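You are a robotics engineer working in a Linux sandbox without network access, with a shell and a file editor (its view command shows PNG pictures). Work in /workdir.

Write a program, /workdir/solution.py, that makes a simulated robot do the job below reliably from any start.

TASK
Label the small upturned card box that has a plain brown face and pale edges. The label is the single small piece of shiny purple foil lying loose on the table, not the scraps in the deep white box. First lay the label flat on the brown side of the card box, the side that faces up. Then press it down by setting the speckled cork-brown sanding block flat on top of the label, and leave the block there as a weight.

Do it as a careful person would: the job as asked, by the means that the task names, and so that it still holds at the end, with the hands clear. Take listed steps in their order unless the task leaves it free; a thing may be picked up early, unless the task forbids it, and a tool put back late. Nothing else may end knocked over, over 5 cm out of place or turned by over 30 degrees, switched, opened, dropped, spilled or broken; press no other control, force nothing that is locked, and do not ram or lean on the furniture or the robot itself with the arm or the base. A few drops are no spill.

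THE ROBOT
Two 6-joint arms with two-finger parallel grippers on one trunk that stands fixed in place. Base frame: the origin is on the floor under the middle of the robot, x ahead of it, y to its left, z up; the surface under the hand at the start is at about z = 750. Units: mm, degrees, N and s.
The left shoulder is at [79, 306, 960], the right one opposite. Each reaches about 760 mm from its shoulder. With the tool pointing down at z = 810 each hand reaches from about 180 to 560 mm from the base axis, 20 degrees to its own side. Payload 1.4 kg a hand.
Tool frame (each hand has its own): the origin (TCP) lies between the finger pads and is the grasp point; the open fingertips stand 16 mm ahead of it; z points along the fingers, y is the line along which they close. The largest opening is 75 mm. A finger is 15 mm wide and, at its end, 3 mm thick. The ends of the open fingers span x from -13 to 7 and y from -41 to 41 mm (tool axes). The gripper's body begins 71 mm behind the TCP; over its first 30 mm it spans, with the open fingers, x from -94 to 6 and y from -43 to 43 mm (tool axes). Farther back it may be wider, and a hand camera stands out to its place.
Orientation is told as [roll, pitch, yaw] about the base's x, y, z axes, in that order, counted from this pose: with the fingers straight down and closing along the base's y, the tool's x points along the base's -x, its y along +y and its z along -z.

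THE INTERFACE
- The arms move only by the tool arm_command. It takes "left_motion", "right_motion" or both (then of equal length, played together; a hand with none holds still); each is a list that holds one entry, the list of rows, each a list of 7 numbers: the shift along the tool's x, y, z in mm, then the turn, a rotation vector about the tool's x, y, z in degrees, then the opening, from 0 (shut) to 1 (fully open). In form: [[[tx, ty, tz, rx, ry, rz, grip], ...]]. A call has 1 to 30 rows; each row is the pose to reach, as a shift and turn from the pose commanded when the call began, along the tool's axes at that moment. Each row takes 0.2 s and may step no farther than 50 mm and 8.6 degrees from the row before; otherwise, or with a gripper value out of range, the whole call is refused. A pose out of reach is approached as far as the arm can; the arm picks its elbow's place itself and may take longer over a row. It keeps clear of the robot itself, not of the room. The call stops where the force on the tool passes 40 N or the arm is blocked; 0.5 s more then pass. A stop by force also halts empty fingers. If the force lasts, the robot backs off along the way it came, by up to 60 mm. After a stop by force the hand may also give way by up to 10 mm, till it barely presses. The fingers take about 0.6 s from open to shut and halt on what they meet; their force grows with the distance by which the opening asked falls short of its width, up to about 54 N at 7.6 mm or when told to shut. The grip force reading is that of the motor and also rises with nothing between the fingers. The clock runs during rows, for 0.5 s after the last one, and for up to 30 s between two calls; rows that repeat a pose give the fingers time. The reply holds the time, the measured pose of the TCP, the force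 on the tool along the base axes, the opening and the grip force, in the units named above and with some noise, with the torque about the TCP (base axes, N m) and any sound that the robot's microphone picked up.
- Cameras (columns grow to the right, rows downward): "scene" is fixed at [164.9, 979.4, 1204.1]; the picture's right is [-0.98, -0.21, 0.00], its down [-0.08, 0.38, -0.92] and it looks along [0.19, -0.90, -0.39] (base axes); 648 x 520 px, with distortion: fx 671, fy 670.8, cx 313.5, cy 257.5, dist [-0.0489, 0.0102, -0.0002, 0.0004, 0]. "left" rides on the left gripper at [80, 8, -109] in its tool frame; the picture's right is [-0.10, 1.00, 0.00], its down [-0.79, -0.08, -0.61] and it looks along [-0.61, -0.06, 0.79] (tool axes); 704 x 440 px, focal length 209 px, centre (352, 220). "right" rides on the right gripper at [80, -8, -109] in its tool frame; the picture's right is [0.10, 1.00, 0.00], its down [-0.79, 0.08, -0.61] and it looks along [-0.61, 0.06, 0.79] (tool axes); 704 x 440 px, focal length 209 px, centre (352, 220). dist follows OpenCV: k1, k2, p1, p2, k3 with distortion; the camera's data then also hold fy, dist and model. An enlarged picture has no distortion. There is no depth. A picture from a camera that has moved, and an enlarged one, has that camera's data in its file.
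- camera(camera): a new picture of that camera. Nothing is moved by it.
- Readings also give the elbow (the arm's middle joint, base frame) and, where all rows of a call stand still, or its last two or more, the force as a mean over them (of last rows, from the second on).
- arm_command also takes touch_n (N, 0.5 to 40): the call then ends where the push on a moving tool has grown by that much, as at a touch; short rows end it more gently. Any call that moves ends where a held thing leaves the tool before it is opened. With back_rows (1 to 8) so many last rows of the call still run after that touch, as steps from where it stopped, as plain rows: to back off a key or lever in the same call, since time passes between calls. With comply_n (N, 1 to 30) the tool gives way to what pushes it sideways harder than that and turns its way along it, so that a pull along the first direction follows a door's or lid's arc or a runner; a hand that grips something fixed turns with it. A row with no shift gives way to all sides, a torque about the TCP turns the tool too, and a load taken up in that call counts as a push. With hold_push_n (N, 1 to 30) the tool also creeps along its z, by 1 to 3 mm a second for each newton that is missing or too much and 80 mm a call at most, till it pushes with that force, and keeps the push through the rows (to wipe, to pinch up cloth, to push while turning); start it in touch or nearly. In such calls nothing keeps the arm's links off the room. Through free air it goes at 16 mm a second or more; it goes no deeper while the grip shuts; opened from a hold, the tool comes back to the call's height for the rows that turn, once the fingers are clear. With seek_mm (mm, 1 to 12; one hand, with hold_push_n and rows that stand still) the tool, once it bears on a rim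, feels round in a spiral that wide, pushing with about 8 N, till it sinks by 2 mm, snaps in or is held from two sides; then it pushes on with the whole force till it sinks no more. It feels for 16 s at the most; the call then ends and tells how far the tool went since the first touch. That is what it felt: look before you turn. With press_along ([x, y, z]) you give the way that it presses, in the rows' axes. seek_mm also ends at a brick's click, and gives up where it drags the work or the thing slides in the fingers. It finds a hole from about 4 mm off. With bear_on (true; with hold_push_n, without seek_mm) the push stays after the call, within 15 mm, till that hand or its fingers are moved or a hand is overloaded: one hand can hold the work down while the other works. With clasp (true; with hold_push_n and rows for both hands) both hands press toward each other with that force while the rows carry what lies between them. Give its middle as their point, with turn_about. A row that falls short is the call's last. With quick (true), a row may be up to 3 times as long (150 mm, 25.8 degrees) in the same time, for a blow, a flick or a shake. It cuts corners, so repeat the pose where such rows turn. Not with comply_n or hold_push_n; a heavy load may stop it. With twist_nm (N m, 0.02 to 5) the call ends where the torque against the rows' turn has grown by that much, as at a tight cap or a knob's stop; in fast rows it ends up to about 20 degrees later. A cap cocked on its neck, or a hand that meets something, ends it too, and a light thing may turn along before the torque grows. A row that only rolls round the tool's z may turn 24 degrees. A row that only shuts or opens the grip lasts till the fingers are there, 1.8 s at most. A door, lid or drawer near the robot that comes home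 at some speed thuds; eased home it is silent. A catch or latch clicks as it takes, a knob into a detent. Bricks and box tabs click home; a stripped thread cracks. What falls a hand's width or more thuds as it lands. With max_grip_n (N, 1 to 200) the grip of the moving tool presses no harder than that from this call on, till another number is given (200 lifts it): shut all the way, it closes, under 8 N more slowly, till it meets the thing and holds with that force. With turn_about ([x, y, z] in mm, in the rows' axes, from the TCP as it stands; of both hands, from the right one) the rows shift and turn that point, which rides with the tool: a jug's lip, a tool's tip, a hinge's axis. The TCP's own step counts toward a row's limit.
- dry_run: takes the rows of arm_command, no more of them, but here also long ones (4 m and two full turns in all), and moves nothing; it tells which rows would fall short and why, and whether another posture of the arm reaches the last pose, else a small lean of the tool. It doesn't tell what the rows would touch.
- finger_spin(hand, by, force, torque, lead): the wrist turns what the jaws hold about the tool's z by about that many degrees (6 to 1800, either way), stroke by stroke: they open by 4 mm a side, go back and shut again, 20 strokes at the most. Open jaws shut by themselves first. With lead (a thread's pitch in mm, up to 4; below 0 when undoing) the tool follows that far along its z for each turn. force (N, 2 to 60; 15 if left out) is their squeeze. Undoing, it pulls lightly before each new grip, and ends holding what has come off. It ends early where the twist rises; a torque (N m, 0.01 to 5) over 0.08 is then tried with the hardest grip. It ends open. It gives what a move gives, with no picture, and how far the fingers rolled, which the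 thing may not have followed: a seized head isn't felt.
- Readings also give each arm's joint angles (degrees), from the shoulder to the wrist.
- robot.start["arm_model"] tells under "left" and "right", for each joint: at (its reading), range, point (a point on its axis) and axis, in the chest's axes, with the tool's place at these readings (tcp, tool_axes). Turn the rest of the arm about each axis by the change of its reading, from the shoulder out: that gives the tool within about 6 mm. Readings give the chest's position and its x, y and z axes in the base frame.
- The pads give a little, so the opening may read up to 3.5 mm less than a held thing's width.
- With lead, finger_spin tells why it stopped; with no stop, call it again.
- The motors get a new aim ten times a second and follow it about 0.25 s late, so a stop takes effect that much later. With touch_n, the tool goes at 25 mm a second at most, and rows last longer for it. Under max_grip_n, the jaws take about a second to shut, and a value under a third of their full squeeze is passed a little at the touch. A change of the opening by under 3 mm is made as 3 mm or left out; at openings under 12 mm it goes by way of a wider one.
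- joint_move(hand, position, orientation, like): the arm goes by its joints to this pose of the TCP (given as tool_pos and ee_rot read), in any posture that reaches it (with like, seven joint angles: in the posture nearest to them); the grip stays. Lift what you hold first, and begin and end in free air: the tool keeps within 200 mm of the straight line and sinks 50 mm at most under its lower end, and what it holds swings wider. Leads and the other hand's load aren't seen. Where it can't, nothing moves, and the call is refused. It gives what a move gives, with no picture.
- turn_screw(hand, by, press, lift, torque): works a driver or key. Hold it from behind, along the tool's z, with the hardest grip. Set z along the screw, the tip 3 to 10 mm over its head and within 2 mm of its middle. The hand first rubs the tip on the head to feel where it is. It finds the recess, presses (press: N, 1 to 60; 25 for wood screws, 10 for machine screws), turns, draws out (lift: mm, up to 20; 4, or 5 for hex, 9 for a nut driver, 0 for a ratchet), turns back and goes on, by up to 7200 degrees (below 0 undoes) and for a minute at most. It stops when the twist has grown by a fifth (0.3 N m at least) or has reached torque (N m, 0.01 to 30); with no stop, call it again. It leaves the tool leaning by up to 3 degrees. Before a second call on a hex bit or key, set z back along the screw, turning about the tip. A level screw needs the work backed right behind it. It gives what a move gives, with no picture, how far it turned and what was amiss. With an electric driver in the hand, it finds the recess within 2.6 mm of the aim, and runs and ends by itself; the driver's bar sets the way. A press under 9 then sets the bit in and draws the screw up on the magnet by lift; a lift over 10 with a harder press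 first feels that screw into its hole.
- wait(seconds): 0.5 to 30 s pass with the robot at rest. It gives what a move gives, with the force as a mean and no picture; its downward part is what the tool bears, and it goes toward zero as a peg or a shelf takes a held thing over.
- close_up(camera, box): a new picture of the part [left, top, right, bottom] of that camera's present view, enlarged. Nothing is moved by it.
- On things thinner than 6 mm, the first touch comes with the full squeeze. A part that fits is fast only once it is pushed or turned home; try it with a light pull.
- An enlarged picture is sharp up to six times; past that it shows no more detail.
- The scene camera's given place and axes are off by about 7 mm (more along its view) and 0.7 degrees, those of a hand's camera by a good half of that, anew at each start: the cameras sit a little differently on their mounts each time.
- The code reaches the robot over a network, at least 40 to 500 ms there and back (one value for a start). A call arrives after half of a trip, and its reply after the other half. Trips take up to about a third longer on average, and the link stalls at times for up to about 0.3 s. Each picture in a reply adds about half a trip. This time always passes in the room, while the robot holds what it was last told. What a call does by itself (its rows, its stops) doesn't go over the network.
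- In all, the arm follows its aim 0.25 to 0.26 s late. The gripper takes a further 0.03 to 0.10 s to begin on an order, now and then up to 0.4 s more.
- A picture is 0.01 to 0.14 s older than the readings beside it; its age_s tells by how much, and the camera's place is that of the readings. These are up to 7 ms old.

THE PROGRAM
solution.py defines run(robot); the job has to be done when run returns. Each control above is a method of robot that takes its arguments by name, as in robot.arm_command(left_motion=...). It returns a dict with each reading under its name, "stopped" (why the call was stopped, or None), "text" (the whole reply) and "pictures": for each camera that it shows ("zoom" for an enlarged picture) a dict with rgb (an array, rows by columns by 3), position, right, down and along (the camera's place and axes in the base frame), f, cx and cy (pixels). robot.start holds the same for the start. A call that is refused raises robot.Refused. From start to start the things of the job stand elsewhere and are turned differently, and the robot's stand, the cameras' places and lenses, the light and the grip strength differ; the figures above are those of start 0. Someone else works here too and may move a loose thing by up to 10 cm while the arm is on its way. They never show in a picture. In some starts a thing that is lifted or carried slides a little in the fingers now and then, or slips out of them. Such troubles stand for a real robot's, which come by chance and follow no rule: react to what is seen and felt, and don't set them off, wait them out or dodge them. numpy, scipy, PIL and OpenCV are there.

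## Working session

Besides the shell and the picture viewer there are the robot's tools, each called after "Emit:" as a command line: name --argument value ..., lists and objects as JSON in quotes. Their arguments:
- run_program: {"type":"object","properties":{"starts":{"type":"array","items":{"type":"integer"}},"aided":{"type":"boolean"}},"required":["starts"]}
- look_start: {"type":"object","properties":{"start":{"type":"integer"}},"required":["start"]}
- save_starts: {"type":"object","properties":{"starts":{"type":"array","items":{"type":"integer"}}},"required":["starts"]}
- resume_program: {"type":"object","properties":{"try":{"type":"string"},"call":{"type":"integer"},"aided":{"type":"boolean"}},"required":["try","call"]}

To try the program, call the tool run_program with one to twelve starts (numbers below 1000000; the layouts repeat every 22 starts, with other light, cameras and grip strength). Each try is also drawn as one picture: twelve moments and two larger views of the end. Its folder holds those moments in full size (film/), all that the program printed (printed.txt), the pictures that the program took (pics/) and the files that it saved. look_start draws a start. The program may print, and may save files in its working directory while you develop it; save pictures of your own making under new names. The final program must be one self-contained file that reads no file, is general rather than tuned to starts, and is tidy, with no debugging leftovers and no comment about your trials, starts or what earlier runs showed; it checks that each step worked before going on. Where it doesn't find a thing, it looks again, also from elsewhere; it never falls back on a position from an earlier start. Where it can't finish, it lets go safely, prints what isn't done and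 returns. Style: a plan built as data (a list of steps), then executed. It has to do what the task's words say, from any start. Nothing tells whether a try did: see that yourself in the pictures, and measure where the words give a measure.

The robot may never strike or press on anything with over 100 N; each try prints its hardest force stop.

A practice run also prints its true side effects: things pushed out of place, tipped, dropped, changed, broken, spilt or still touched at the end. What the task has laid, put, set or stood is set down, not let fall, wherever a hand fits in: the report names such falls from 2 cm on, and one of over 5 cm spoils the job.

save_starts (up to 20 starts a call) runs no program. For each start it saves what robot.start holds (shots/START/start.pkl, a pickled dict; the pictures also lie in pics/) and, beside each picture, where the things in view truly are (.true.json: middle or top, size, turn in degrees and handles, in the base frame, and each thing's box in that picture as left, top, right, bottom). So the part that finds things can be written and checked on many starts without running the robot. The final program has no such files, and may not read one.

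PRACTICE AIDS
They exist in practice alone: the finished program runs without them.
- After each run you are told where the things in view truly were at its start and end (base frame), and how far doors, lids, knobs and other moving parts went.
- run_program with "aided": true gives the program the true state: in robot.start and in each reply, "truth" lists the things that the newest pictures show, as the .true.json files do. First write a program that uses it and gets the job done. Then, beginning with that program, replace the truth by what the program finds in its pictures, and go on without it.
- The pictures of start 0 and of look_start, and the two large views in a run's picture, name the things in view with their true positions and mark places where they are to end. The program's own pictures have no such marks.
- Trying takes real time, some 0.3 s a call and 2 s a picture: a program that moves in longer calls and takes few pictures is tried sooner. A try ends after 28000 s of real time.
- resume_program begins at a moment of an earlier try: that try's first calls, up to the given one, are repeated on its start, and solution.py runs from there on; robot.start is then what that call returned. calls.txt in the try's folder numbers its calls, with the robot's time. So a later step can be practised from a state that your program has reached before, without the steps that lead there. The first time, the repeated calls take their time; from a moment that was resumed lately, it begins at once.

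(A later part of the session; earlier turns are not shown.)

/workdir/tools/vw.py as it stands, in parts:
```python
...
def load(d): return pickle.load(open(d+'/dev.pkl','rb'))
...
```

```bash
cd /workdir; cat src/c_vision.py; cat tools/dev.py tools/build.sh tools/ed.py tools/sum.sh
```

```text
# ---------------------------------------------------------------- seeing

def grown(mask, radius):
    disc = cv2.getStructuringElement(cv2.MORPH_ELLIPSE, (2 * radius + 1, 2 * radius + 1))
    return cv2.dilate(mask.astype(np.uint8), disc) > 0


def shrunk(mask, radius):
    return ~grown(~mask, radius)


def table_grid(cell):
    """Points all over the work area, as rows along x and columns along y."""
    return np.stack(np.meshgrid(*(np.arange(*span, cell) for span in WORK_AREA.T), indexing="ij"), axis=-1)


class View:
    """A picture of a hand's camera, sorted into colours, with the geometry to measure in it."""

    FINGERTIP = (6.5, 1.9, -0.5)  # the corner that the camera sees: tool x, y beyond the opening, z

    def __init__(self, arm, picture):
        self.arm, self.joints = arm, arm.joints
        self.focal, self.centre = picture["f"], np.array([picture["cx"], picture["cy"]])
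        self.shape = picture["rgb"].shape[:2]
        rgb = cv2.GaussianBlur(picture["rgb"].astype(np.float32), (0, 0), 0.8) + 2
        rgb /= self._white(rgb)
        red, green, blue = np.log(rgb).transpose(2, 0, 1)
        self.brightness = rgb.max(axis=2)
        self.purple = (red - green > 0.3) & (blue - green > 0.3) & (self.brightness > 0.1)
        self.brown = ((red - blue > 0.45) & (red - green > 0.19) & (red - green < 0.52) & (green - blue > 0.12)
                      & (green - blue < 0.75) & (self.brightness > 0.3))
        self.pale = (np.abs(red - blue) < 0.45) & (self.brightness > 0.38) & ~self.purple
        self.cloth = self.pale & (np.abs(red - blue) < 0.22) & (np.abs(red - green) < 0.12)
        self.dark = (self.brightness <= 0.38) & (np.abs(red - blue) < 0.45) & ~self.purple
        grain = cv2.medianBlur(cv2.cornerMinEigenVal(red, 7), 5)
        self.speckled = self.brown & (grain > 0.018 ** 2) & ~grown(self.purple, 7)
        self.hidden = self.dark.copy()
        if arm.load is None and arm.width > OPEN - 2:
            self._learn_mount()

    def hide(self, thing, place):
        """Leave out of account the part of the picture that a thing covers."""
        self.hidden |= grown(self.region(cuboid(thing, place)), 8)

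    def _white(self, rgb):
        """Colour of the tablecloth, against which all other colours are judged."""
        samples = self.sample(rgb, table_grid(10.0), TABLE_Z).reshape(-1, 3)
        samples = samples[samples.min(axis=1) > 25]
        tint = np.log(samples[:, :2] / samples[:, 1:])
        samples = samples[(np.abs(tint - [-0.04, 0.0]) < 0.15).all(axis=1)]
        if len(samples) > 60:
            self.arm.white = np.median(samples[samples[:, 1] > 0.65 * np.percentile(samples[:, 1], 95)], axis=0)
        return np.percentile(rgb, 85, axis=(0, 1)) if self.arm.white is None else self.arm.white

    def camera(self, bias=None):
        position, axes = self.arm.pose(self.joints, bias)
        return position + axes @ self.arm.calibration.mount, axes @ self.arm.calibration.camera_axes

    def project(self, points, bias=None):
        origin, axes = self.camera(bias)
        local = (np.asarray(points) - origin) @ axes
        return self.centre + self.focal * local[..., :2] / np.maximum(local[..., 2:], 1.0)

    def on_level(self, pixels, z):
        """Where the lines of sight through these pixels meet a level plane."""
        origin, axes = self.camera()
        rays = np.c_[(pixels - self.centre) / self.focal, np.ones(len(pixels))] @ axes.T
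        return origin[:2] + rays[:, :2] * (z - origin[2]) / np.minimum(rays[:, 2:], -1e-3)

    def sample(self, image, grid, z):
        """The image as a map from above, of a level plane; 0 where the picture does not show it."""
        pixels = self.project(np.dstack([grid, np.full(grid.shape[:2], z)])).astype(np.float32)
        return cv2.remap(image.astype(np.float32), np.clip(pixels, -9, 9999), None, cv2.INTER_LINEAR)

    def region(self, points):
        """Mask of what a convex body with these corners covers."""
        mask = np.zeros(self.shape, np.uint8)
        cv2.fillConvexPoly(mask, np.int32(np.round(np.clip(hull(self.project(points)), -9999, 9999))), 1)
        return mask > 0

    def _learn_mount(self):
        """Find how the camera sits on the hand from where it sees the two fingertips."""
        calibration, equations, values = self.arm.calibration, [], []
        right, down, along = calibration.camera_axes.T
        for side in (-1, 1):
            x, outward, z = self.FINGERTIP
            tip = np.array([x, side * (self.arm.width / 2 + outward), z]) - calibration.nominal_mount
            pixel = self._fingertip(self.centre + self.focal * np.array([tip @ right, tip @ down]) / (tip @ along))
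            if pixel is None:
                return
            for axis, slope in zip((right, down), (pixel - self.centre) / self.focal):
                equations.append(axis - slope * along)
                values.append(equations[-1] @ tip)
        shift = np.linalg.lstsq(np.array(equations), np.array(values), rcond=None)[0]
        if np.linalg.norm(shift) < 15 and np.abs(np.array(equations) @ shift - values).max() < 0.8:
            calibration.mount_shifts.append(shift)

    def _fingertip(self, near, reach=26, zoom=4):
        """The point of the dark finger that rises into a window round `near`, if it stands out clearly."""
        left, top = np.int32(near) - reach
        window = np.s_[top:top + 2 * reach, left:left + 2 * reach]
        light = cv2.resize(np.where(self.purple, 1.0, self.brightness)[window], None, fx=zoom, fy=zoom,
                           interpolation=cv2.INTER_CUBIC)
        level = 0.5 * (np.percentile(light[-8 * zoom:], 8) + np.percentile(light, 60))
        labels = cv2.connectedComponents((light < level).astype(np.uint8), connectivity=4)[1]
        rising = labels[-1][labels[-1] > 0]
        if level < 0.3 or not len(rising):
            return None
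        rows, columns = np.nonzero(labels == np.bincount(rising).argmax())
        end, neck = columns[rows < rows.min() + 2 * zoom], columns[rows < rows.min() + 9 * zoom]
        if not 2 * zoom < rows.min() < (2 * reach - 10) * zoom or np.ptp(end) > 8 * zoom or np.ptp(neck) > 17 * zoom:
            return None
        return np.array([left, top]) + (np.array([end.mean(), rows.min() - 0.5]) + 0.5) / zoom - 0.5


def outline_points(thing, place):
    """Corners of the part of a thing that shows as one brown patch."""
    if thing is BOX:
        return rectangle(place, BOX.length - 2 * PALE_EDGE, BOX.width - 2 * PALE_EDGE, BOX.height)
    return cuboid(thing, place)


def likely_places(view, thing, patch, z, count=5, cell=4.0):
    """Places where a map from above shows a patch of the size of the thing's top."""
    grid = table_grid(cell)
    votes = np.where(patch | view.purple & (thing is BOX), 1.0, -1.0)
    seen = view.sample(np.where(view.hidden, 0.0, votes), grid, z + thing.height)
    span = np.arange(-88.0, 89.0, cell)
    around = np.stack(np.meshgrid(span, span, indexing="ij"), axis=-1)
    yaws, scores = np.arange(0.0, 180.0, 7.5), []
    for yaw in yaws:
        out = (np.abs(offset_in(Place(0.0, yaw, z), around)) - [thing.length / 2, thing.width / 2]).max(axis=-1)
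        inside, ring = out < -2, (out > 2) & (out < 14)
        kernel = inside / inside.sum() - 0.7 * ring / ring.sum()
        scores.append(cv2.filter2D(seen, -1, kernel, borderType=cv2.BORDER_CONSTANT))
    best, best_yaw = np.max(scores, axis=0), yaws[np.argmax(scores, axis=0)]
    camera = view.camera()[0]
    best[np.linalg.norm(grid - camera[:2], axis=-1) > 3 * (camera[2] - z - thing.height)] = 0  # seen too aslant
    for _ in range(count):
        index = np.unravel_index(best.argmax(), best.shape)
        if best[index] < 0.5:
            return
        yield Place(grid[index], best_yaw[index], z)
        best[np.linalg.norm(grid - grid[index], axis=-1) < 45] = 0


Fit = namedtuple("Fit", "place bias spread support doubt")


def fit_outline(view, thing, patch, edge, guess):
    """Fit the thing's outline, and with it the hand's bias, to the edge of the patch found at `guess`.

    `support` is the share of the outline that lies on that edge, `doubt` the share in plain view that does not.
    """
    calibration = view.arm.calibration
    labels = cv2.connectedComponents(patch.astype(np.uint8), connectivity=4)[1]
    covered = np.bincount(labels[view.region(outline_points(thing, guess)) & patch], minlength=1)
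    if covered.max() < 150:
        return None
    patch = np.isin(labels, np.flatnonzero(covered > 0.15 * covered.max()))
    contours = cv2.findContours(patch.astype(np.uint8), cv2.RETR_EXTERNAL, cv2.CHAIN_APPROX_NONE)[0]
    points = np.vstack(contours)[:, 0]
    points = points[edge[points[:, 1], points[:, 0]]].astype(float)
    origin, axes = view.camera()
    per_mm = view.focal / max(40.0, ([*guess.xy, guess.z + thing.height] - origin) @ axes[:, 2])

    def outline(state):
        return hull(view.project(outline_points(thing, Place(state[:2], state[2], guess.z)), state[3:]))

    def misfit(state, chosen):
        return beyond(outline(state), chosen).max(axis=1) + 0.45

    start = np.r_[guess.xy, guess.yaw, calibration.bias]
    prior = np.diag([30.0 ** -2, 30.0 ** -2, 20.0 ** -2, 0, 0, 0])
    play = np.diag([3.0, 3.0, 15.0]) ** 2 if thing is view.arm.load else calibration.DRIFT  # a held thing may slide
    prior[3:, 3:] = np.linalg.inv(calibration.spread + play)
    state, noise = start.copy(), 0.35 if thing is BOX else 1.2 if guess.z == TABLE_Z else 3.5
    for gate in (14, 11, 8, 6, 4, 3, 2, 1.5, 1.5):
        gate = max(gate * per_mm, 2.0, 1.5 * noise)
        chosen = points[np.abs(misfit(state, points)) < gate]
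        if len(chosen) < 30:
            return None
        errors = misfit(state, chosen)
        slopes = np.column_stack([(misfit(state + 0.01 * unit, chosen) - errors) / 0.01 for unit in np.eye(6)])
        weights = 16 / (len(chosen) * max(noise, gate / 6) ** 2) / (1 + (3 * errors / gate) ** 2)
        information = slopes.T @ (weights[:, None] * slopes) + prior
        state = state - np.linalg.solve(information, slopes.T @ (weights * errors) + prior @ (state - start))

    place, corners = Place(state[:2], state[2], guess.z), outline(state)
    if np.abs(corners).max() > 3000:
        return None
    rim = np.vstack([np.linspace(a, b, int(distance(a, b) / 2) + 2)
                     for a, b in zip(corners, np.roll(corners, -1, axis=0))])
    on_edge = np.linalg.norm(rim[:, None] - chosen, axis=-1).min(axis=1) < 2 + noise + 0.5 * per_mm
    pixels = np.clip(np.int32(np.round(rim)), 0, np.subtract(view.shape[::-1], 1))
    in_view = ~blind_spots(view)[pixels[:, 1], pixels[:, 0]]
    inside = np.zeros(view.shape, np.uint8)
    cv2.fillConvexPoly(inside, np.int32(corners), 1)
    inside = shrunk(inside > 0, 3) & ~grown(view.hidden | view.purple, 3)
    if not inside.any() or thing is BLOCK and view.speckled[inside].mean() < 0.2:
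        return None
    unfilled = 1 - patch[inside].mean()
    return Fit(place, state[3:], np.linalg.inv(information)[3:, 3:], on_edge.mean(),
               max((in_view & ~on_edge).mean(), unfilled))


def blind_spots(view):
    """Where an outline cannot be judged: beside what is hidden or purple, and at the picture's border."""
    blind = grown(view.hidden | view.purple, 3)
    blind[:3] = blind[-3:] = blind[:, :3] = blind[:, -3:] = True
    return blind


def fit_solid(view, thing, z, expected=None):
    """The best fit of the box or the block, or None. Where it is expected, a smaller part of its outline will do."""
    if z > TABLE_Z:  # only its speckle tells the block from the brown face under it
        patch, edge = shrunk(grown(view.speckled, 2), 2), ~blind_spots(view)
    else:
        patch, edge = view.brown, grown(view.pale, 3) & ~blind_spots(view)
    patch = grown(shrunk(patch & ~view.hidden, 1), 1)
    fit = expected and expected.z == z and fit_outline(view, thing, patch, edge, expected)
    if fit and fit.support > 0.3 and fit.doubt < 0.25 * fit.support:
        return fit
    fits = [fit_outline(view, thing, patch, edge, guess) for guess in likely_places(view, thing, patch, z)]
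    fits = [fit for fit in fits if fit and fit.support > 0.6 and fit.doubt < 0.25]
    return max(fits, key=lambda fit: fit.support - fit.doubt, default=None)


def find_solid(view, thing, expected=None):
    """The place of the box or the block on the table, or None. The hand's calibration learns from it."""
    fit = fit_solid(view, thing, TABLE_Z, expected)
    if fit is None:
        return None
    calibration, hand_xy = view.arm.calibration, view.arm.pose(view.joints)[0][:2]
    calibration.bias, calibration.spread = fit.bias, fit.spread
    twist = calibration.twist
    if fit.support > 0.6:
        calibration.learn_twist(thing, hand_xy, fit.place)
    twist = calibration.twist - twist
    return Place(hand_xy + spin(twist)[:2, :2] @ (fit.place.xy - hand_xy), fit.place.yaw + twist, fit.place.z)


def lies_on(box, xy, margin=0.0):
    return bool((np.abs(offset_in(box, xy)) < [BOX.length / 2 - margin, BOX.width / 2 - margin]).all())


def find_block_on(view, box, expected=None):
    """The place of the block if it stands on the box, or None."""
    if (view.speckled & ~view.hidden & view.region(outline_points(BOX, box))).sum() < 400:
        return None
    fit = fit_solid(view, BLOCK, BOX_TOP, expected)
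    return fit.place if fit and lies_on(box, fit.place.xy) else None


Sheet = namedtuple("Sheet", "place length width outline openness")  # openness: the share of its area that it covers


def purple_patches(view):
    """Outlines of the purple patches that lie by themselves in full view; scraps among other foils do not."""
    purple = view.purple & ~view.hidden
    count, labels = cv2.connectedComponents(grown(purple, 3).astype(np.uint8))
    at_border = np.r_[labels[0], labels[-1], labels[:, 0], labels[:, -1]]
    for index in np.setdiff1d(np.flatnonzero(np.bincount(labels[purple], minlength=count) >= 30), at_border):
        patch = (labels == index) & purple
        ring = grown(patch, 9) & ~grown(patch, 4) & ~view.hidden & ~purple
        if ring.any() and (view.pale | view.brown)[ring].mean() > 0.8:
            yield hull(np.argwhere(patch)[:, ::-1]).astype(float)


def sheet_on(view, pixels, z):
    """The sheet that has this outline in the picture, if it lies at the height z."""
    outline = hull(view.on_level(pixels, z + LABEL.height)).astype(np.float32)
    middle, sides, yaw = cv2.minAreaRect(outline)
    place = Place(np.array(middle), yaw + (90 if sides[1] > sides[0] else 0), z)
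    return Sheet(place, max(sides), min(sides), outline, cv2.contourArea(outline) / (LABEL.length * LABEL.width))


def find_label(view, box, expected=None):
    """The purple sheet on the box or on the table, or None. Folds of the cloth may part it into several patches."""
    patches, sheets = list(purple_patches(view)), []
    for pixels in patches:
        z = BOX_TOP if box and lies_on(box, sheet_on(view, pixels, BOX_TOP).place.xy) else TABLE_Z
        for other in patches:
            if sheet_on(view, np.vstack([pixels, other]), z).length < 1.2 * LABEL.length:
                pixels = np.vstack([pixels, other])
        sheet = sheet_on(view, pixels, z)
        in_area = (np.clip(sheet.place.xy, *WORK_AREA) == sheet.place.xy).all()
        if in_area and sheet.width > 0.35 * LABEL.width and 0.5 < sheet.length / LABEL.length < 1.5:
            sheets.append(sheet)
    sheet = max(sheets, key=lambda sheet: sheet.openness, default=None)
    if sheet and expected and sheet.length < 0.85 * LABEL.length:  # so creased that either side may be the long one
        if abs(wrap(sheet.place.yaw - expected.yaw, 180)) > 45:
            return sheet._replace(place=moved(sheet.place, (0.0, 0.0), 90.0), length=sheet.width, width=sheet.length)
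    return sheet


def foil_beside(view, block, cell=2.0):
    """The place of the foil that shows round the block on the box, or None if there is next to none."""
    grid = table_grid(cell)
    foil = grid[(view.sample(view.purple, grid, BOX_TOP) > 0.5) & (np.linalg.norm(grid - block.xy, axis=-1) < 130)]
    return block._replace(xy=foil.mean(axis=0)) if len(foil) * cell ** 2 > 0.1 * LABEL.length * LABEL.width else None


def label_hold(view):
    """How the label lies between the fingertips, or None if it is not there."""
    arm = view.arm
    hand = arm.place
    near = view.region(cuboid(LABEL._replace(length=90.0, width=100.0), moved(hand, (0.0, 0.0), 90.0)))
    pixels = np.argwhere(view.purple & near)[:, ::-1]
    if arm.width < SHUT or len(pixels) < 100:
        return None
    extent = offset_in(hand, sheet_on(view, hull(pixels).astype(float), hand.z).outline)
    return arm.hold._replace(offset=(extent.min(axis=0) + extent.max(axis=0)) / 2)


def block_hold(view):
    """How the block lies in the fingers, or None if they are empty."""
    arm = view.arm
    if abs(arm.width - (BLOCK.width - 2)) > 5:
        return None
    expected = held_place(arm.place, arm.hold)
    fit = fit_solid(view, BLOCK, expected.z, expected)
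    if fit is None or distance(fit.place.xy, expected.xy) > 30:
        return arm.hold
    slid = fit.bias[2] - arm.calibration.bias[2]
    return arm.hold._replace(offset=(offset_in(arm.place, fit.place.xy)[0], 0.0), below=arm.hold.below + slid)




# ================= DEV WRAPPER =================
import pickle, time, traceback
np.set_printoptions(precision=1, suppress=True, linewidth=220, sign=' ')
_L = open('dev.txt', 'w'); _LOG = []; _VIEWS = []; _S = dict(truth={}, t=0, n=0)
def _p(*a):
    print('%3d %5.1f' % (_S['n'], _S['t']), *a, file=_L, flush=True)
def _lyaw(t):
    c = np.array(t['own_corners']); return bearing((c[2] - c[1] + c[3] - c[0])[:2])
def _truth(o):
    for t in o.get('truth') or []:
        if t['name'] == 'offcut of foil' and t['centre'][2] > 900 and t['centre'][0] > 380 and t['centre'][1] < -100: continue
        for k, th in (('offcut of foil', LABEL), ('upturned card box', BOX), ('sanding block', BLOCK)):
            if t['name'] == k: _S['truth'][th] = t
def _tr(th):
    t = _S['truth'].get(th)
    if not t: return ''
    if th is LABEL:
        c = t.get('own_corners') or t.get('corners') or []
        c = np.array(c); y = bearing((c[2] - c[1] + c[3] - c[0])[:2])
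        return 'foil%s L%.0f/%.0f W%.0f/%.0f y%.0f z%s o%.2f' % ([int(q) for q in t['centre']], distance(c[0,:2],c[3,:2]), distance(c[1,:2],c[2,:2]), distance(c[0,:2],c[1,:2]), distance(c[2,:2],c[3,:2]), y, [int(q) for q in c[:,2] - c[:,2].min()], t.get('lies_open'))
    return '%s%s y%s ft%s' % (th.name[:4], t['centre'], t.get('yaw'), t.get('foot_top_z'))
class _Robot:
    def __init__(s, r): s.r = r; s.start = r.start; s.Refused = r.Refused; _truth(r.start); _LOG.append(dict(r.start))
    def __getattr__(s, n):
        def f(**k):
            o = getattr(s.r, n)(**k); _S['n'] += 1; _S['t'] = o.get('t', _S['t']); _truth(o); _S['last'] = o
            _LOG.append({**o, 'call': (n, k)}); return o
        return f
def _wrap(cls, name, after):
    f = getattr(cls, name) if not isinstance(cls, dict) else cls[name]
    def g(*a, **k):
        r = f(*a, **k); after(r, *a, **k); return r
    if isinstance(cls, dict): cls[name] = g
    else: setattr(cls, name, g)
def _F(a): return np.array(_S['last'][a.side + '_ft_force'])
_wrap(Arm, 'move', lambda r, a, p, yaw=None, pace=36, **o: _p(a.side[0], 'move' + (' TOUCH %s ' % r + str(_S['last']['stopped'])[:150] + _tr(LABEL) if o else ''), np.array(p, float), 'y%.0f p%.0f v%d' % (a.yaw, a.pitch, pace), 'err', a.position - p, 'dy%.1f' % (0 if yaw is None else wrap(a.yaw - yaw)), 'F', _F(a), 'w%.1f' % a.width, _tr(a.load) if a.load else ''))
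_wrap(Arm, 'grip', lambda r, a, *o: _p(a.side[0], 'grip', o[-1], 'w', a.width, 'F', _F(a)[2], a.position, _tr(LABEL), _tr(BLOCK)))
_wrap(Calibration, 'learn_height', lambda r, c, a, b: _p('   learn_height', c.bias))
_wrap(Arm, '_play', lambda r, a, aims, o: len(aims) == 1 and _p('    step z%.1f' % a.position[2], 'F', _F(a), _tr(BLOCK), _tr(LABEL)[:20]))
_wrap(Job, 'withdraw', lambda r, j, a, t: _p('####   withdrawn', _tr(t)))
def _note(r, job, view):
    a = view.arm; c = a.calibration; s = ''
    for th, pl in r.items():
        t = _S['truth'].get(th)
        s += ' %s' % th.name[:4] + (str(np.r_[pl.xy - t['centre'][:2], wrap(pl.yaw - (_lyaw(t) if th is LABEL else t['yaw']) - (90 if th is BOX else 0), 180)]) if t else '@' + str(np.r_[pl.xy, pl.yaw])) + ('^' if pl.z > 760 else '')
    _p(a.side[0], 'LOOK', s, 'len%.0f o%.2f' % (job.sheet.length, job.sheet.openness) if LABEL in r else '', '| b', c.bias, 'sd', np.sqrt(np.diag(c.spread)), 'tw%.1f' % c.twist, 'm', c.mount - c.nominal_mount, len(c.mount_shifts), ('hold %s %.1f' % (np.array(a.hold.offset), a.hold.below)) if a.hold else '')
_wrap(Job, 'note', _note)
_vi = View.__init__
def _vinit(v, arm, pic):
    import copy
    c = arm.calibration
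    _VIEWS.append(dict(n=_S['n'], side=arm.side, pic=pic, joints=arm.joints.copy(), width=arm.width, pitch=arm.pitch, load=arm.load and arm.load.name, hold=arm.hold and tuple(arm.hold), white=arm.white,
                       cal={k: copy.deepcopy(x) for k, x in c.__dict__.items() if k != 'sightings'}, truth={k.name: x for k, x in _S['truth'].items()},
                       places={k.name: tuple(x) for k, x in _S['job'].places.items()} if 'job' in _S else {}))
    _vi(v, arm, pic)
View.__init__ = _vinit
_ji = Job.__init__
def _jinit(j, r):
    _ji(j, r); _S['job'] = j
Job.__init__ = _jinit
def _step(s):
    def act(job, *a):
        _p('=====', s.name)
        try:
            s.action(job, *a)
            if s.name[:3] in ('pic', 'lay', 'set', 'smo'): _p('####', s.name[:4], _tr(LABEL), _tr(BLOCK) if s.name[:3] == 'set' else '')
        except Exception as e:
            _p('####!!!!!', s.name, repr(e), _tr(LABEL)); raise
    return s._replace(action=act)
PLAN[:] = [_step(s) for s in PLAN]
_run = run
def run(robot):
    try: _run(_Robot(robot))
    except Exception: traceback.print_exc(); _p(traceback.format_exc())
    finally:
        _p('#### END', 't%.0f' % _S['t'], _tr(LABEL), _tr(BOX), _tr(BLOCK))
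        pickle.dump(dict(start={k: v for k, v in _LOG[0].items()}, views=_VIEWS, log=[{k: v for k, v in o.items() if k != 'pictures'} for o in _LOG]), open('dev.pkl', 'wb'))
#!/bin/sh
cd /workdir
cat src/a_head.py src/b_arm.py src/c_vision.py src/d_job.py > solution.py
[ "$1" = dev ] && cat tools/dev.py $2 >> solution.py
python3 -m py_compile solution.py && wc -l solution.py
def sub(f,a,b):
    f='/workdir/src/'+{'a':'a_head','b':'b_arm','c':'c_vision','d':'d_job'}[f]+'.py'
    s=open(f).read(); assert s.count(a)==1,(f,a,s.count(a)); open(f,'w').write(s.replace(a,b))
def between(f,a,b,new):
    f='/workdir/src/'+{'a':'a_head','b':'b_arm','c':'c_vision','d':'d_job'}[f]+'.py'
    s=open(f).read(); assert s.count(a)==1,(f,a,s.count(a)); i=s.index(a); j=len(s) if b is None else s.index(b,i+1); open(f,'w').write(s[:i]+new+s[j:])
for d in "$@"; do echo "--- $d"; grep -E "####|Trace|Error" $d/dev.txt | sed -E 's/^ *[0-9]+ +[0-9.]+ #+//' ; done
```

```bash
cd /workdir; sed -n '/^11[0-9] /p;/^12[0-4] /p' runs/037_start45/dev.txt | cut -c1-230; echo; sed -n '/^12[5-9] /p;/^13[0-9] /p;/^14[0-6] /p' runs/037_start43/dev.txt | cut -c1-230
```

```text
110 183.0 l move [ 339.   149.2  864. ] y-22 p0 v36 err [ 1.6 -1.2 -1.4] dy0.1 F [ 3.6 -3.4  0.6] w74.6 
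111 184.3 l move [ 339.   149.2  840. ] y-22 p0 v22 err [-0.4  0.7 -0.9] dy-0.1 F [-0.6 -1.   1.4] w74.6 
112 184.3 l LOOK  card[-0.3 -5.9 -1.7] sand[ -1.9 -23.1  -1.1] labe[-1.2 -4.6 -1. ]^ len50 o0.68 | b [-1.4  0.1 -0.5] sd [ 0.4  0.4  1.2] tw-1.4 m [-1.9 -2.7  1.2] 20 
113 186.0 l grip 22.320510864257812 w 22.3 F 0.3 [ 337.4  151.2  836.2] foil[339, 155, 822] L48/53 W44/48 y70 z[4, 3, 6, 0] o0.79 sand[395.0, -168.0, 765.0] y115.0 ft[750.0, 780.0]
114 188.5 l move [ 325.2  155.2  815. ] y-21 p0 v5 err [ 2.2 -2.   5.2] dy-0.2 F [ 3.4 -0.8  2.3] w22.3 
115 190.4 l move [ 323.2  164.8  810. ] y-21 p0 v5 err [ 5.1 -9.2  9.1] dy-0.0 F [ 2.5 -4.   9.9] w22.1 
116 192.3 l move [ 323.2  164.8  807.5] y-21 p0 v5 err [ 5.1 -8.8 11.4] dy0.1 F [-0.1 -2.7 11.1] w22.1 
117 193.8 ####!!!!! smooth the label out Setback('the left arm was stopped: left hand out of reach, approached as far as the arm can') foil[336, 156, 822] L47/52 W45/48 y69 z[1, 0, 7, 0] o0.81
118 195.3 l move [ 327.4  155.6  864. ] y-21 p0 v22 err [ -7.3   9.1 -17.8] dy0.0 F [-2.7  2.8 -1.7] w46.3 
119 196.6 l grip 75.0 w 74.9 F -2.0 [ 321.2  165.3  846.7] foil[337, 167, 822] L48/52 W45/48 y70 z[3, 0, 6, 1] o0.81 sand[395.0, -168.0, 765.0] y115.0 ft[750.0, 780.0]
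119 196.6 ===== smooth the label out
120 198.2 l move [ 321.2  165.3  864. ] y-21 p0 v22 err [ -6.2   9.4 -15.1] dy0.0 F [ 1.7 -0.9 -0.2] w74.9 
121 199.8 l move [ 359.8  138.6  895. ] y-28 p0 v36 err [ -6.5   9.6 -17.5] dy-0.0 F [-4.4  4.1 -0.7] w74.9 
122 199.8 l LOOK  card[ 0.1 -6.9 -2.1] sand[ -3.9 -24.5  -0.9] labe[-0.3 -5.3 -4. ]^ len50 o0.72 | b [-1.4 -0.1  0. ] sd [ 0.4  0.4  1.2] tw-1.4 m [-1.9 -2.7  1.2] 21 
123 201.5 l move [ 336.7  161.7  864. ] y-24 p0 v36 err [ -5.1  10.4 -16.2] dy-0.0 F [ 3.7 -3.3 -0.1] w74.9 
124 202.8 l move [ 336.7  161.7  840. ] y-25 p0 v22 err [ -4.8   8.5 -17.6] dy-0.1 F [-2.5  2.3  0.8] w74.9 

125 246.9 l grip 50.62636184692383 w 50.6 F 0.6 [ 443.   419.   822.2] foil[429, 422, 823] L56/48 W48/48 y180 z[0, 6, 2, 3] o0.76 sand[446.0, 11.0, 765.0] y165.0 ft[750.0, 780.0]
126 248.9 l move [ 443.   419.   836.2] y86 p0 v5 err [-0.2 -0.6  0.3] dy0.0 F [-3.8 -0.3  0.9] w50.6 
127 250.2 l move [ 442.8  418.3  864. ] y86 p0 v22 err [-0.2 -1.   0.7] dy0.0 F [ 0.6  0.  -1. ] w50.6 
128 251.5 l grip 75.0 w 74.6 F -1.3 [ 443.6  418.   867.4] foil[429, 422, 822] L56/48 W48/47 y179 z[0, 0, 1, 5] o0.77 sand[446.0, 11.0, 765.0] y165.0 ft[750.0, 780.0]
128 251.5 ####   withdrawn foil[429, 422, 822] L56/48 W48/47 y179 z[0, 0, 1, 5] o0.77
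129 252.8 l move [ 433.8  450.9  895. ] y85 p0 v36 err [-0.5 -0.4  0.6] dy-0.3 F [-6.  -3.7 -1.7] w74.6 
130 252.8 l LOOK  card[ 2.   9.  -0.1] labe[ 1.3  7.9 -0.3]^ len54 o0.72 | b [-0.4  2.4 -1. ] sd [ 0.4  0.4  0.4] tw0.0 m [ 2.8 -5.  -4.5] 18 
130 252.8 #### smoo foil[429, 422, 822] L56/48 W48/47 y179 z[0, 0, 1, 5] o0.77 
130 252.8 ===== pick up the block
131 260.6 l move [ 448.6   38.3  864. ] y-38 p0 v36 err [ 3.4 -1.9  0.6] dy0.2 F [-12.    8.1  -1.6] w74.6 
132 260.6 l LOOK  sand[ -7.5 -16.3  -4. ]  | b [-0.4  2.4 -0.3] sd [ 0.5  0.5  1.1] tw-3.6 m [ 2.8 -5.  -4.5] 19 
133 263.4 l move [ 432.4    5.7  864. ] y-19 p0 v36 err [ 19.9 -15.1  -0.7] dy0.1 F [-8.3  7.6 -3.3] w74.6 
134 265.4 l move [434.7  -4.  794. ] y-19 p0 v22 err [ 3.7 -0.9  3. ] dy0.1 F [ 1.4 -1.7  1.4] w74.6 
135 266.7 l move [434.7  -4.  794. ] y-19 p0 v10 err [ 2.5 -0.9  3.5] dy0.1 F [ 3.  -1.8  0.9] w74.6 
136 268.1 l move [434.7  -4.  794. ] y-19 p0 v10 err [-1.9  1.1 -3.8] dy-0.0 F [ 4. -3.  0.] w74.6 
137 268.1 l LOOK  sand[ -3.1 -16.4  -3.7]  | b [-0.4  2.4  0.5] sd [ 0.6  0.5  0.9] tw-3.6 m [ 2.8 -5.  -4.6] 20 
138 270.1 l move [439.1  -4.1 794. ] y-19 p0 v22 err [ 1.6 -1.4  3.2] dy-0.2 F [-11.1   9.3   0. ] w74.6 
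139 270.1 l LOOK  sand[ -2.  -13.7  -3.5]  | b [-0.3  2.4  1.7] sd [ 0.6  0.6  0.9] tw-3.6 m [ 2.9 -5.  -4.5] 21 
140 274.0 l move [440.2  -1.4 760. ] y-19 p0 v5 err [-0.4 -1.3 -0.2] dy-0.0 F [ 0.   0.   1.5] w74.6 
141 275.9 l grip 50.0 w 61.4 F 0.8 [439.1  -0.9 756.1] foil[429, 422, 822] L56/48 W48/47 y179 z[0, 0, 1, 5] o0.77 sand[446.0, 10.0, 765.0] y165.0 ft[750.0, 780.0]
142 278.0 l move [439.1  -0.9 776.1] y-18 p0 v5 err [-1.9 -0.2 -4.3] dy0.0 F [ 0.6 -0.1 -2.4] w61.4 sand[445.0, 11.0, 779.0] y165.0 ft[764.0, 794.0]
143 280.4 l move [ 434.7    8.5  870.1] y-19 p0 v22 err [ 28.4 -21.8  -0.3] dy0.0 F [-10.9   8.4  -4.7] w61.4 sand[460.0, 3.0, 865.0] y165.0 ft[844.0, 887.0]
144 280.4 l LOOK   | b [-0.3  2.4  1.7] sd [ 0.6  0.6  0.9] tw-3.6 m [ 2.9 -5.  -4.5] 21 hold [ 5.8  0. ] 8.7
144 280.4 #### pick foil[429, 422, 822] L56/48 W48/47 y179 z[0, 0, 1, 5] o0.77 
144 280.4 ===== set the block on the label
144 280.4 ####!!!!! set the block on the label Refused('row 1 steps farther than a row can; nothing moved') foil[429, 422, 822] L56/48 W48/47 y179 z[0, 0, 1, 5] o0.77
145 280.4 ===== set the block on the label
145 280.4 ####!!!!! set the block on the label Refused('row 1 steps farther than a row can; nothing moved') foil[429, 422, 822] L56/48 W48/47 y179 z[0, 0, 1, 5] o0.77
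146 280.4 ===== set the block on the label
146 280.4 ####!!!!! set the block on the label Refused('row 1 steps farther than a row can; nothing moved') foil[429, 422, 822] L56/48 W48/47 y179 z[0, 0, 1, 5] o0.77
```

```bash
cd /workdir; python3 - <<'E'
import pickle,numpy as np
np.set_printoptions(precision=1,suppress=True,linewidth=200)
d=pickle.load(open('runs/037_start45/dev.pkl','rb'))
L=d['log']
print(d['start']['arm_model']['left']['range'])
for i in range(113,121):
    o=L[i]; n,k=o['call']; print(i,n,o['t'],o.get('left_tool_pos'),o.get('left_ee_rot'),o.get('left_joint angles'),o.get('left_grip_width'),o.get('left_ft_force'))
    if n=='arm_command': print('   rows',len(list(k.values())[0][0]),np.array(list(k.values())[0][0][-1]))
print(L[117]['text'])
d=pickle.load(open('runs/037_start43/dev.pkl','rb'))
L=d['log']
for i in list(range(126,137))+list(range(141,146)):
    if i>=len(L): break
    o=L[i]; n,k=o['call']; print(i,n,o['t'],o.get('left_tool_pos'),o.get('left_ee_rot'),o.get('left_joint angles'),o.get('left_grip_width'),o.get('left_ft_force'))
    if n=='arm_command': print('   rows',len(list(k.values())[0][0]),np.array(list(k.values())[0][0][-1]))
print(L[133]['text'])
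print(L[143]['text'])
E
```

```text
[[-148.0, 173.0], [-88.0, 118.0], [0.0, 0.0], [2.0, 175.0], [-88.0, 88.0], [2.0, 178.0], [-118.0, 118.0]]
113 arm_command 186.0 [337.4, 150.7, 852.7] [1.6, 0.5, -20.9] [28.1, 25.3, 0.0, 103.4, 52.0, 91.5, 7.2] 22.3 [-0.5, 0.7, 0.3]
   rows 2 [0.  0.  0.  0.  0.  0.  0.3]
114 arm_command 188.5 [327.0, 152.9, 836.7] [1.2, -1.1, -19.5] [28.3, 23.5, 0.0, 109.8, 45.8, 91.4, 8.8] 22.3 [3.4, -0.8, 2.3]
   rows 9 [11.3 -3.1 16.3  0.3 -1.8 -1.9  0.3]
115 arm_command 190.4 [327.8, 155.7, 835.6] [0.4, -1.8, -19.3] [27.5, 22.8, 0.0, 111.0, 44.5, 90.7, 8.2] 22.1 [2.5, -4.0, 9.9]
   rows 6 [ 8.1 12.  11.9 -0.5  1.4  0.3  0.3]
116 arm_command 192.3 [327.7, 156.2, 835.4] [0.1, -2.1, -19.2] [27.3, 22.4, 0.0, 111.5, 44.0, 90.4, 8.2] 22.1 [-0.1, -2.7, 11.1]
   rows 6 [ 0.  -0.1  2.5  0.  -0.  -0.   0.3]
117 arm_command 193.8 [326.9, 155.8, 837.1] [-0.1, -1.9, -19.1] [27.3, 22.3, 0.0, 111.3, 44.5, 90.2, 8.2] 28.3 [-0.5, 0.1, 0.9]
   rows 5 [0.  0.  0.  0.  0.  0.  0.6]
118 arm_command 195.3 [319.8, 164.4, 862.7] [1.4, -0.7, -19.3] [27.2, 19.0, 0.0, 109.7, 50.9, 91.5, 7.9] 46.3 [-2.7, 2.8, -1.7]
   rows 4 [ -3.9  -1.6 -48.5  -1.5   0.7  -0.1   0.6]
119 arm_command 196.6 [320.9, 165.0, 863.2] [1.5, -0.8, -19.2] [27.1, 19.0, 0.0, 109.6, 50.9, 91.6, 7.9] 74.9 [0.2, -0.2, -2.0]
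   rows 2 [0. 0. 0. 0. 0. 0. 1.]
120 arm_command 198.2 [314.7, 174.4, 865.4] [1.5, -0.9, -19.1] [26.1, 16.8, 0.0, 112.0, 50.6, 91.6, 7.0] 74.9 [1.7, -0.9, -0.2]
   rows 3 [ 8.1  8.9 -0.8  0.3  0.   0.3  1. ]
t: 193.8
left_tool_pos: [326.9, 155.8, 837.1]
left_ee_rot: [-0.1, -1.9, -19.1]
left_ft_force: [-0.5, 0.1, 0.9]
left_mean force: [-0.66, -0.34, 0.97]
left_moment: [0.03, 0.04, 0.06]
left_grip_width: 28.3
left_grasp_force: 0.1
left_joint angles: [27.3, 22.3, 0.0, 111.3, 44.5, 90.2, 8.2]
left_elbow: [167.0, 244.9, 1204.0]
left hand out of reach, approached as far as the arm can: row 1 (row 1: the arm can't take that pose from this posture; short by 0.0 mm and 3.0 degrees)
right_tool_pos: [257.4, -330.3, 990.5]
right_ee_rot: [2.6, 2.3, 0.0]
right_ft_force: [1.0, 0.3, 1.2]
right_mean force: [0.23, 0.25, -0.09]
right_moment: [-0.04, -0.06, -0.01]
right_grip_width: 74.9
right_grasp_force: 0.1
right_joint angles: [-8.7, -3.9, 0.0, 106.5, 80.1, 87.8, -8.7]
right_elbow: [61.8, -300.1, 1223.0]
left joints allow a turn about the tool's z of: [130.0, -110.0]
chest position: [0.1, -0.1, 960.0]
chest axes: [[1.0, 0.0, 0.0], [0.0, 1.0, 0.0], [0.0, 0.0, 1.0]]
126 arm_command 248.9 [442.2, 418.0, 853.8] [-2.1, -1.4, 85.8] [-22.7, 34.4, 0.0, 88.5, 54.6, 90.3, 63.1] 50.6 [-3.8, -0.3, 0.9]
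   rows 6 [ -7.1 -12.3 -19.8  -1.1   0.5  -0.6   0.7]
127 arm_command 250.2 [442.0, 417.0, 881.9] [-2.1, -1.5, 85.8] [-22.5, 32.5, 0.0, 85.0, 60.0, 90.5, 63.3] 50.6 [0.6, 0.0, -1.0]
   rows 3 [ -1.7  -3.1 -37.5   1.3  -0.8  -0.1   0.7]
128 arm_command 251.5 [443.0, 417.6, 884.6] [-2.2, -1.6, 85.8] [-22.5, 32.5, 0.0, 84.3, 60.5, 90.4, 63.3] 74.6 [-0.7, 1.3, -1.3]
   rows 2 [0. 0. 0. 0. 0. 0. 1.]
129 arm_command 252.8 [432.7, 450.0, 912.8] [-1.8, -2.0, 84.8] [-26.9, 32.6, 0.0, 77.5, 67.3, 90.7, 57.9] 74.6 [-6.0, -3.7, -1.7]
   rows 3 [-34.   14.1 -20.6  -1.5   0.6   1.    1. ]Traceback (most recent call last):
  File "<stdin>", line 14, in <module>
KeyError: 't'
```

```bash
cd /workdir; python3 - <<'E'
import pickle,numpy as np
np.set_printoptions(precision=1,suppress=True,linewidth=200)
d=pickle.load(open('runs/037_start43/dev.pkl','rb'))
L=d['log']
for i in list(range(131,137))+list(range(140,146)):
    if i>=len(L): break
    o=L[i]; n,k=o['call']; print(i,n,o.get('t'),o.get('left_tool_pos'),o.get('left_ee_rot'),o.get('left_joint angles'),o.get('left_grip_width'),o.get('left_ft_force'))
    if n=='arm_command': print('   rows',len(list(k.values())[0][0]),np.array(list(k.values())[0][0][-1]))
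print(L[133]['text'])
print(np.array(L[133]['call'][1]['left_motion'][0]))
print(L[143]['text'])
print(np.array(L[143]['call'][1]['left_motion'][0]))
print(d['start']['arm_model']['left'])
E
grep -l "out of reach" runs/*/dev.txt runs/*/printed.txt 2>/dev/null | head -30
```

```text
131 arm_command 260.6 [451.2, 36.9, 881.5] [0.2, -3.4, -37.8] [34.3, 61.3, 0.0, 33.9, 81.4, 90.0, -3.5] 74.6 [-12.0, 8.1, -1.6]
   rows 30 [412.8 -50.4  21.2   2.8   0.9 123.4   1. ]
132 camera None None None None None None
133 arm_command 263.4 [450.4, -8.2, 879.5] [-2.4, -7.4, -15.1] [36.6, 64.3, 0.0, 28.4, 79.6, 90.5, 21.3] 74.6 [-8.3, 7.6, -3.3]
   rows 7 [ -7.5 -35.2   0.7  -0.3  -0.  -23.2   1. ]
134 arm_command 265.4 [437.7, -4.5, 813.3] [-0.7, -2.9, -15.3] [37.1, 66.0, 0.0, 40.5, 70.5, 90.4, 21.8] 74.6 [1.4, -1.7, 1.4]
   rows 6 [-0.9 -8.1 73.7 -0.   0.2  0.   1. ]
135 arm_command 266.7 [436.5, -4.5, 813.8] [-0.7, -2.8, -15.3] [37.2, 65.9, 0.0, 40.5, 70.7, 90.4, 21.8] 74.6 [3.0, -1.8, 0.9]
   rows 3 [ -3.   -2.3 -10.1   0.5  -1.2  -0.    1. ]
136 arm_command 268.1 [432.3, -2.7, 806.5] [-0.3, -2.0, -15.4] [37.3, 65.7, 0.0, 42.8, 69.5, 90.5, 21.9] 74.6 [4.0, -3.0, 0.0]
   rows 3 [-0.2  0.  -0.3 -0.  -0.1 -0.   1. ]
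140 arm_command 274.0 [439.2, -2.4, 774.1] [-0.6, -2.1, -14.9] [36.7, 69.3, 0.0, 43.1, 65.5, 90.2, 21.7] 74.6 [0.0, 0.0, 1.5]
   rows 13 [ 3.5  4.  39.4 -0.2  0.4 -0.9  1. ]
141 arm_command 275.9 [438.6, -0.6, 770.4] [-0.7, -2.0, -14.7] [36.5, 69.0, 0.0, 44.4, 64.4, 90.1, 21.8] 61.4 [5.0, -4.2, 0.8]
   rows 4 [0.  0.  0.  0.  0.  0.  0.7]
142 arm_command 278.0 [436.8, -0.9, 786.1] [-0.5, -1.7, -14.7] [36.7, 68.0, 0.0, 42.9, 67.3, 90.2, 22.0] 61.4 [0.6, -0.1, -2.4]
   rows 7 [ -3.8  -4.7 -30.8   0.4  -1.6   0.2   0.7]
143 arm_command 280.4 [460.8, -11.7, 883.9] [-3.4, -9.7, -14.6] [36.2, 64.6, 0.0, 26.6, 78.4, 90.4, 21.3] 61.4 [-10.9, 8.4, -4.7]
   rows 8 [  3.9  11.8 -83.3  -0.6   1.3   0.3   0.7]
144 camera None None None None None None
145 camera None None None None None None
t: 263.4
left_tool_pos: [450.4, -8.2, 879.5]
left_ee_rot: [-2.4, -7.4, -15.1]
left_ft_force: [-8.3, 7.6, -3.3]
left_moment: [-0.45, -0.53, -0.06]
left_grip_width: 74.6
left_grasp_force: 0.0
left_joint angles: [36.6, 64.3, 0.0, 28.4, 79.6, 90.5, 21.3]
left_elbow: [267.1, 145.9, 1074.9]
right_tool_pos: [261.2, -332.1, 984.7]
right_ee_rot: [2.6, 0.3, 0.0]
right_ft_force: [-0.4, 0.2, 0.6]
right_moment: [-0.03, -0.02, 0.01]
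right_grip_width: 74.9
right_grasp_force: 0.1
right_joint angles: [-9.1, -4.8, 0.0, 108.2, 77.3, 87.5, -9.1]
right_elbow: [58.0, -300.0, 1222.9]
left joints allow a turn about the tool's z of: [140.0, -90.0]
chest position: [-0.1, 0.0, 960.1]
chest axes: [[1.0, 0.0, 0.0], [0.0, 1.0, 0.0], [0.0, 0.0, 1.0]]
[[ -3.6  -2.   -0.2  -0.1  -0.9  -2.5   1. ]
 [ -4.4  -8.6   0.   -0.1  -0.7  -6.7   1. ]
 [ -5.4 -17.2   0.2  -0.1  -0.5 -12.1   1. ]
 [ -6.4 -25.9   0.5  -0.2  -0.3 -17.4   1. ]
 [ -7.2 -32.5   0.7  -0.2  -0.1 -21.6   1. ]
 [ -7.5 -35.2   0.7  -0.3  -0.  -23.2   1. ]
 [ -7.5 -35.2   0.7  -0.3  -0.  -23.2   1. ]]
t: 280.4
left_tool_pos: [460.8, -11.7, 883.9]
left_ee_rot: [-3.4, -9.7, -14.6]
left_ft_force: [-10.9, 8.4, -4.7]
left_moment: [-0.64, -0.8, 0.03]
left_grip_width: 61.4
left_grasp_force: 52.7
left_joint angles: [36.2, 64.6, 0.0, 26.6, 78.4, 90.4, 21.3]
left_elbow: [269.0, 147.1, 1073.1]
right_tool_pos: [261.2, -332.1, 984.7]
right_ee_rot: [2.6, 0.3, 0.0]
right_ft_force: [-1.0, 0.0, -0.4]
right_moment: [-0.02, 0.01, -0.02]
right_grip_width: 74.9
right_grasp_force: 0.1
right_joint angles: [-9.1, -4.8, 0.0, 108.2, 77.3, 87.5, -9.1]
right_elbow: [58.0, -300.0, 1222.9]
left joints allow a turn about the tool's z of: [140.0, -100.0]
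chest position: [-0.1, 0.0, 960.1]
chest axes: [[1.0, 0.0, 0.0], [0.0, 1.0, 0.0], [0.0, 0.0, 1.0]]
[[  1.4   0.8  -1.2  -0.2   0.5   0.    0.7]
 [  0.5   4.8 -15.2  -0.2   0.5   0.2   0.7]
 [  0.8   6.1 -34.5  -0.1   0.4   0.2   0.7]
 [  1.1   7.8 -55.5  -0.1   0.2   0.2   0.7]
 [  1.4   9.4 -74.7  -0.1   0.1   0.2   0.7]
 [  4.   11.4 -77.8  -0.6   1.3   0.3   0.7]
 [  3.9  11.8 -83.3  -0.6   1.3   0.3   0.7]
 [  3.9  11.8 -83.3  -0.6   1.3   0.3   0.7]]
{'at': [5.96, -0.23, 0.0, 103.42, 76.39, 90.3, 6.05], 'range': [[-148.0, 173.0], [-88.0, 118.0], [0.0, 0.0], [2.0, 175.0], [-88.0, 88.0], [2.0, 178.0], [-118.0, 118.0]], 'point': [[60.0, 300.0, -40.9], [79.9, 297.9, 0.0], [79.9, 297.9, 0.0], [78.9, 298.0, 264.0], [329.7, 271.8, 266.5], [369.5, 267.7, 192.8], [330.5, 272.0, 157.2]], 'axis': [[0.0, 0.0, -1.0], [0.1038, 0.9946, 0.0], [0.0, 0.0, 0.0], [0.1038, 0.9946, 0.0], [0.1038, 0.9946, 0.0], [0.9946, -0.1038, 0.0072], [-0.0077, -0.0045, 1.0]], 'slides': [False, False, False, False, False, False, False], 'tcp': [287.5, 272.5, 25.9], 'tool_axes': [[-1.0, -0.0016, -0.0077], [-0.0016, 1.0, 0.0045], [0.0077, 0.0045, -1.0]]}
runs/037_start45/dev.txt
runs/037_start45/printed.txt
```

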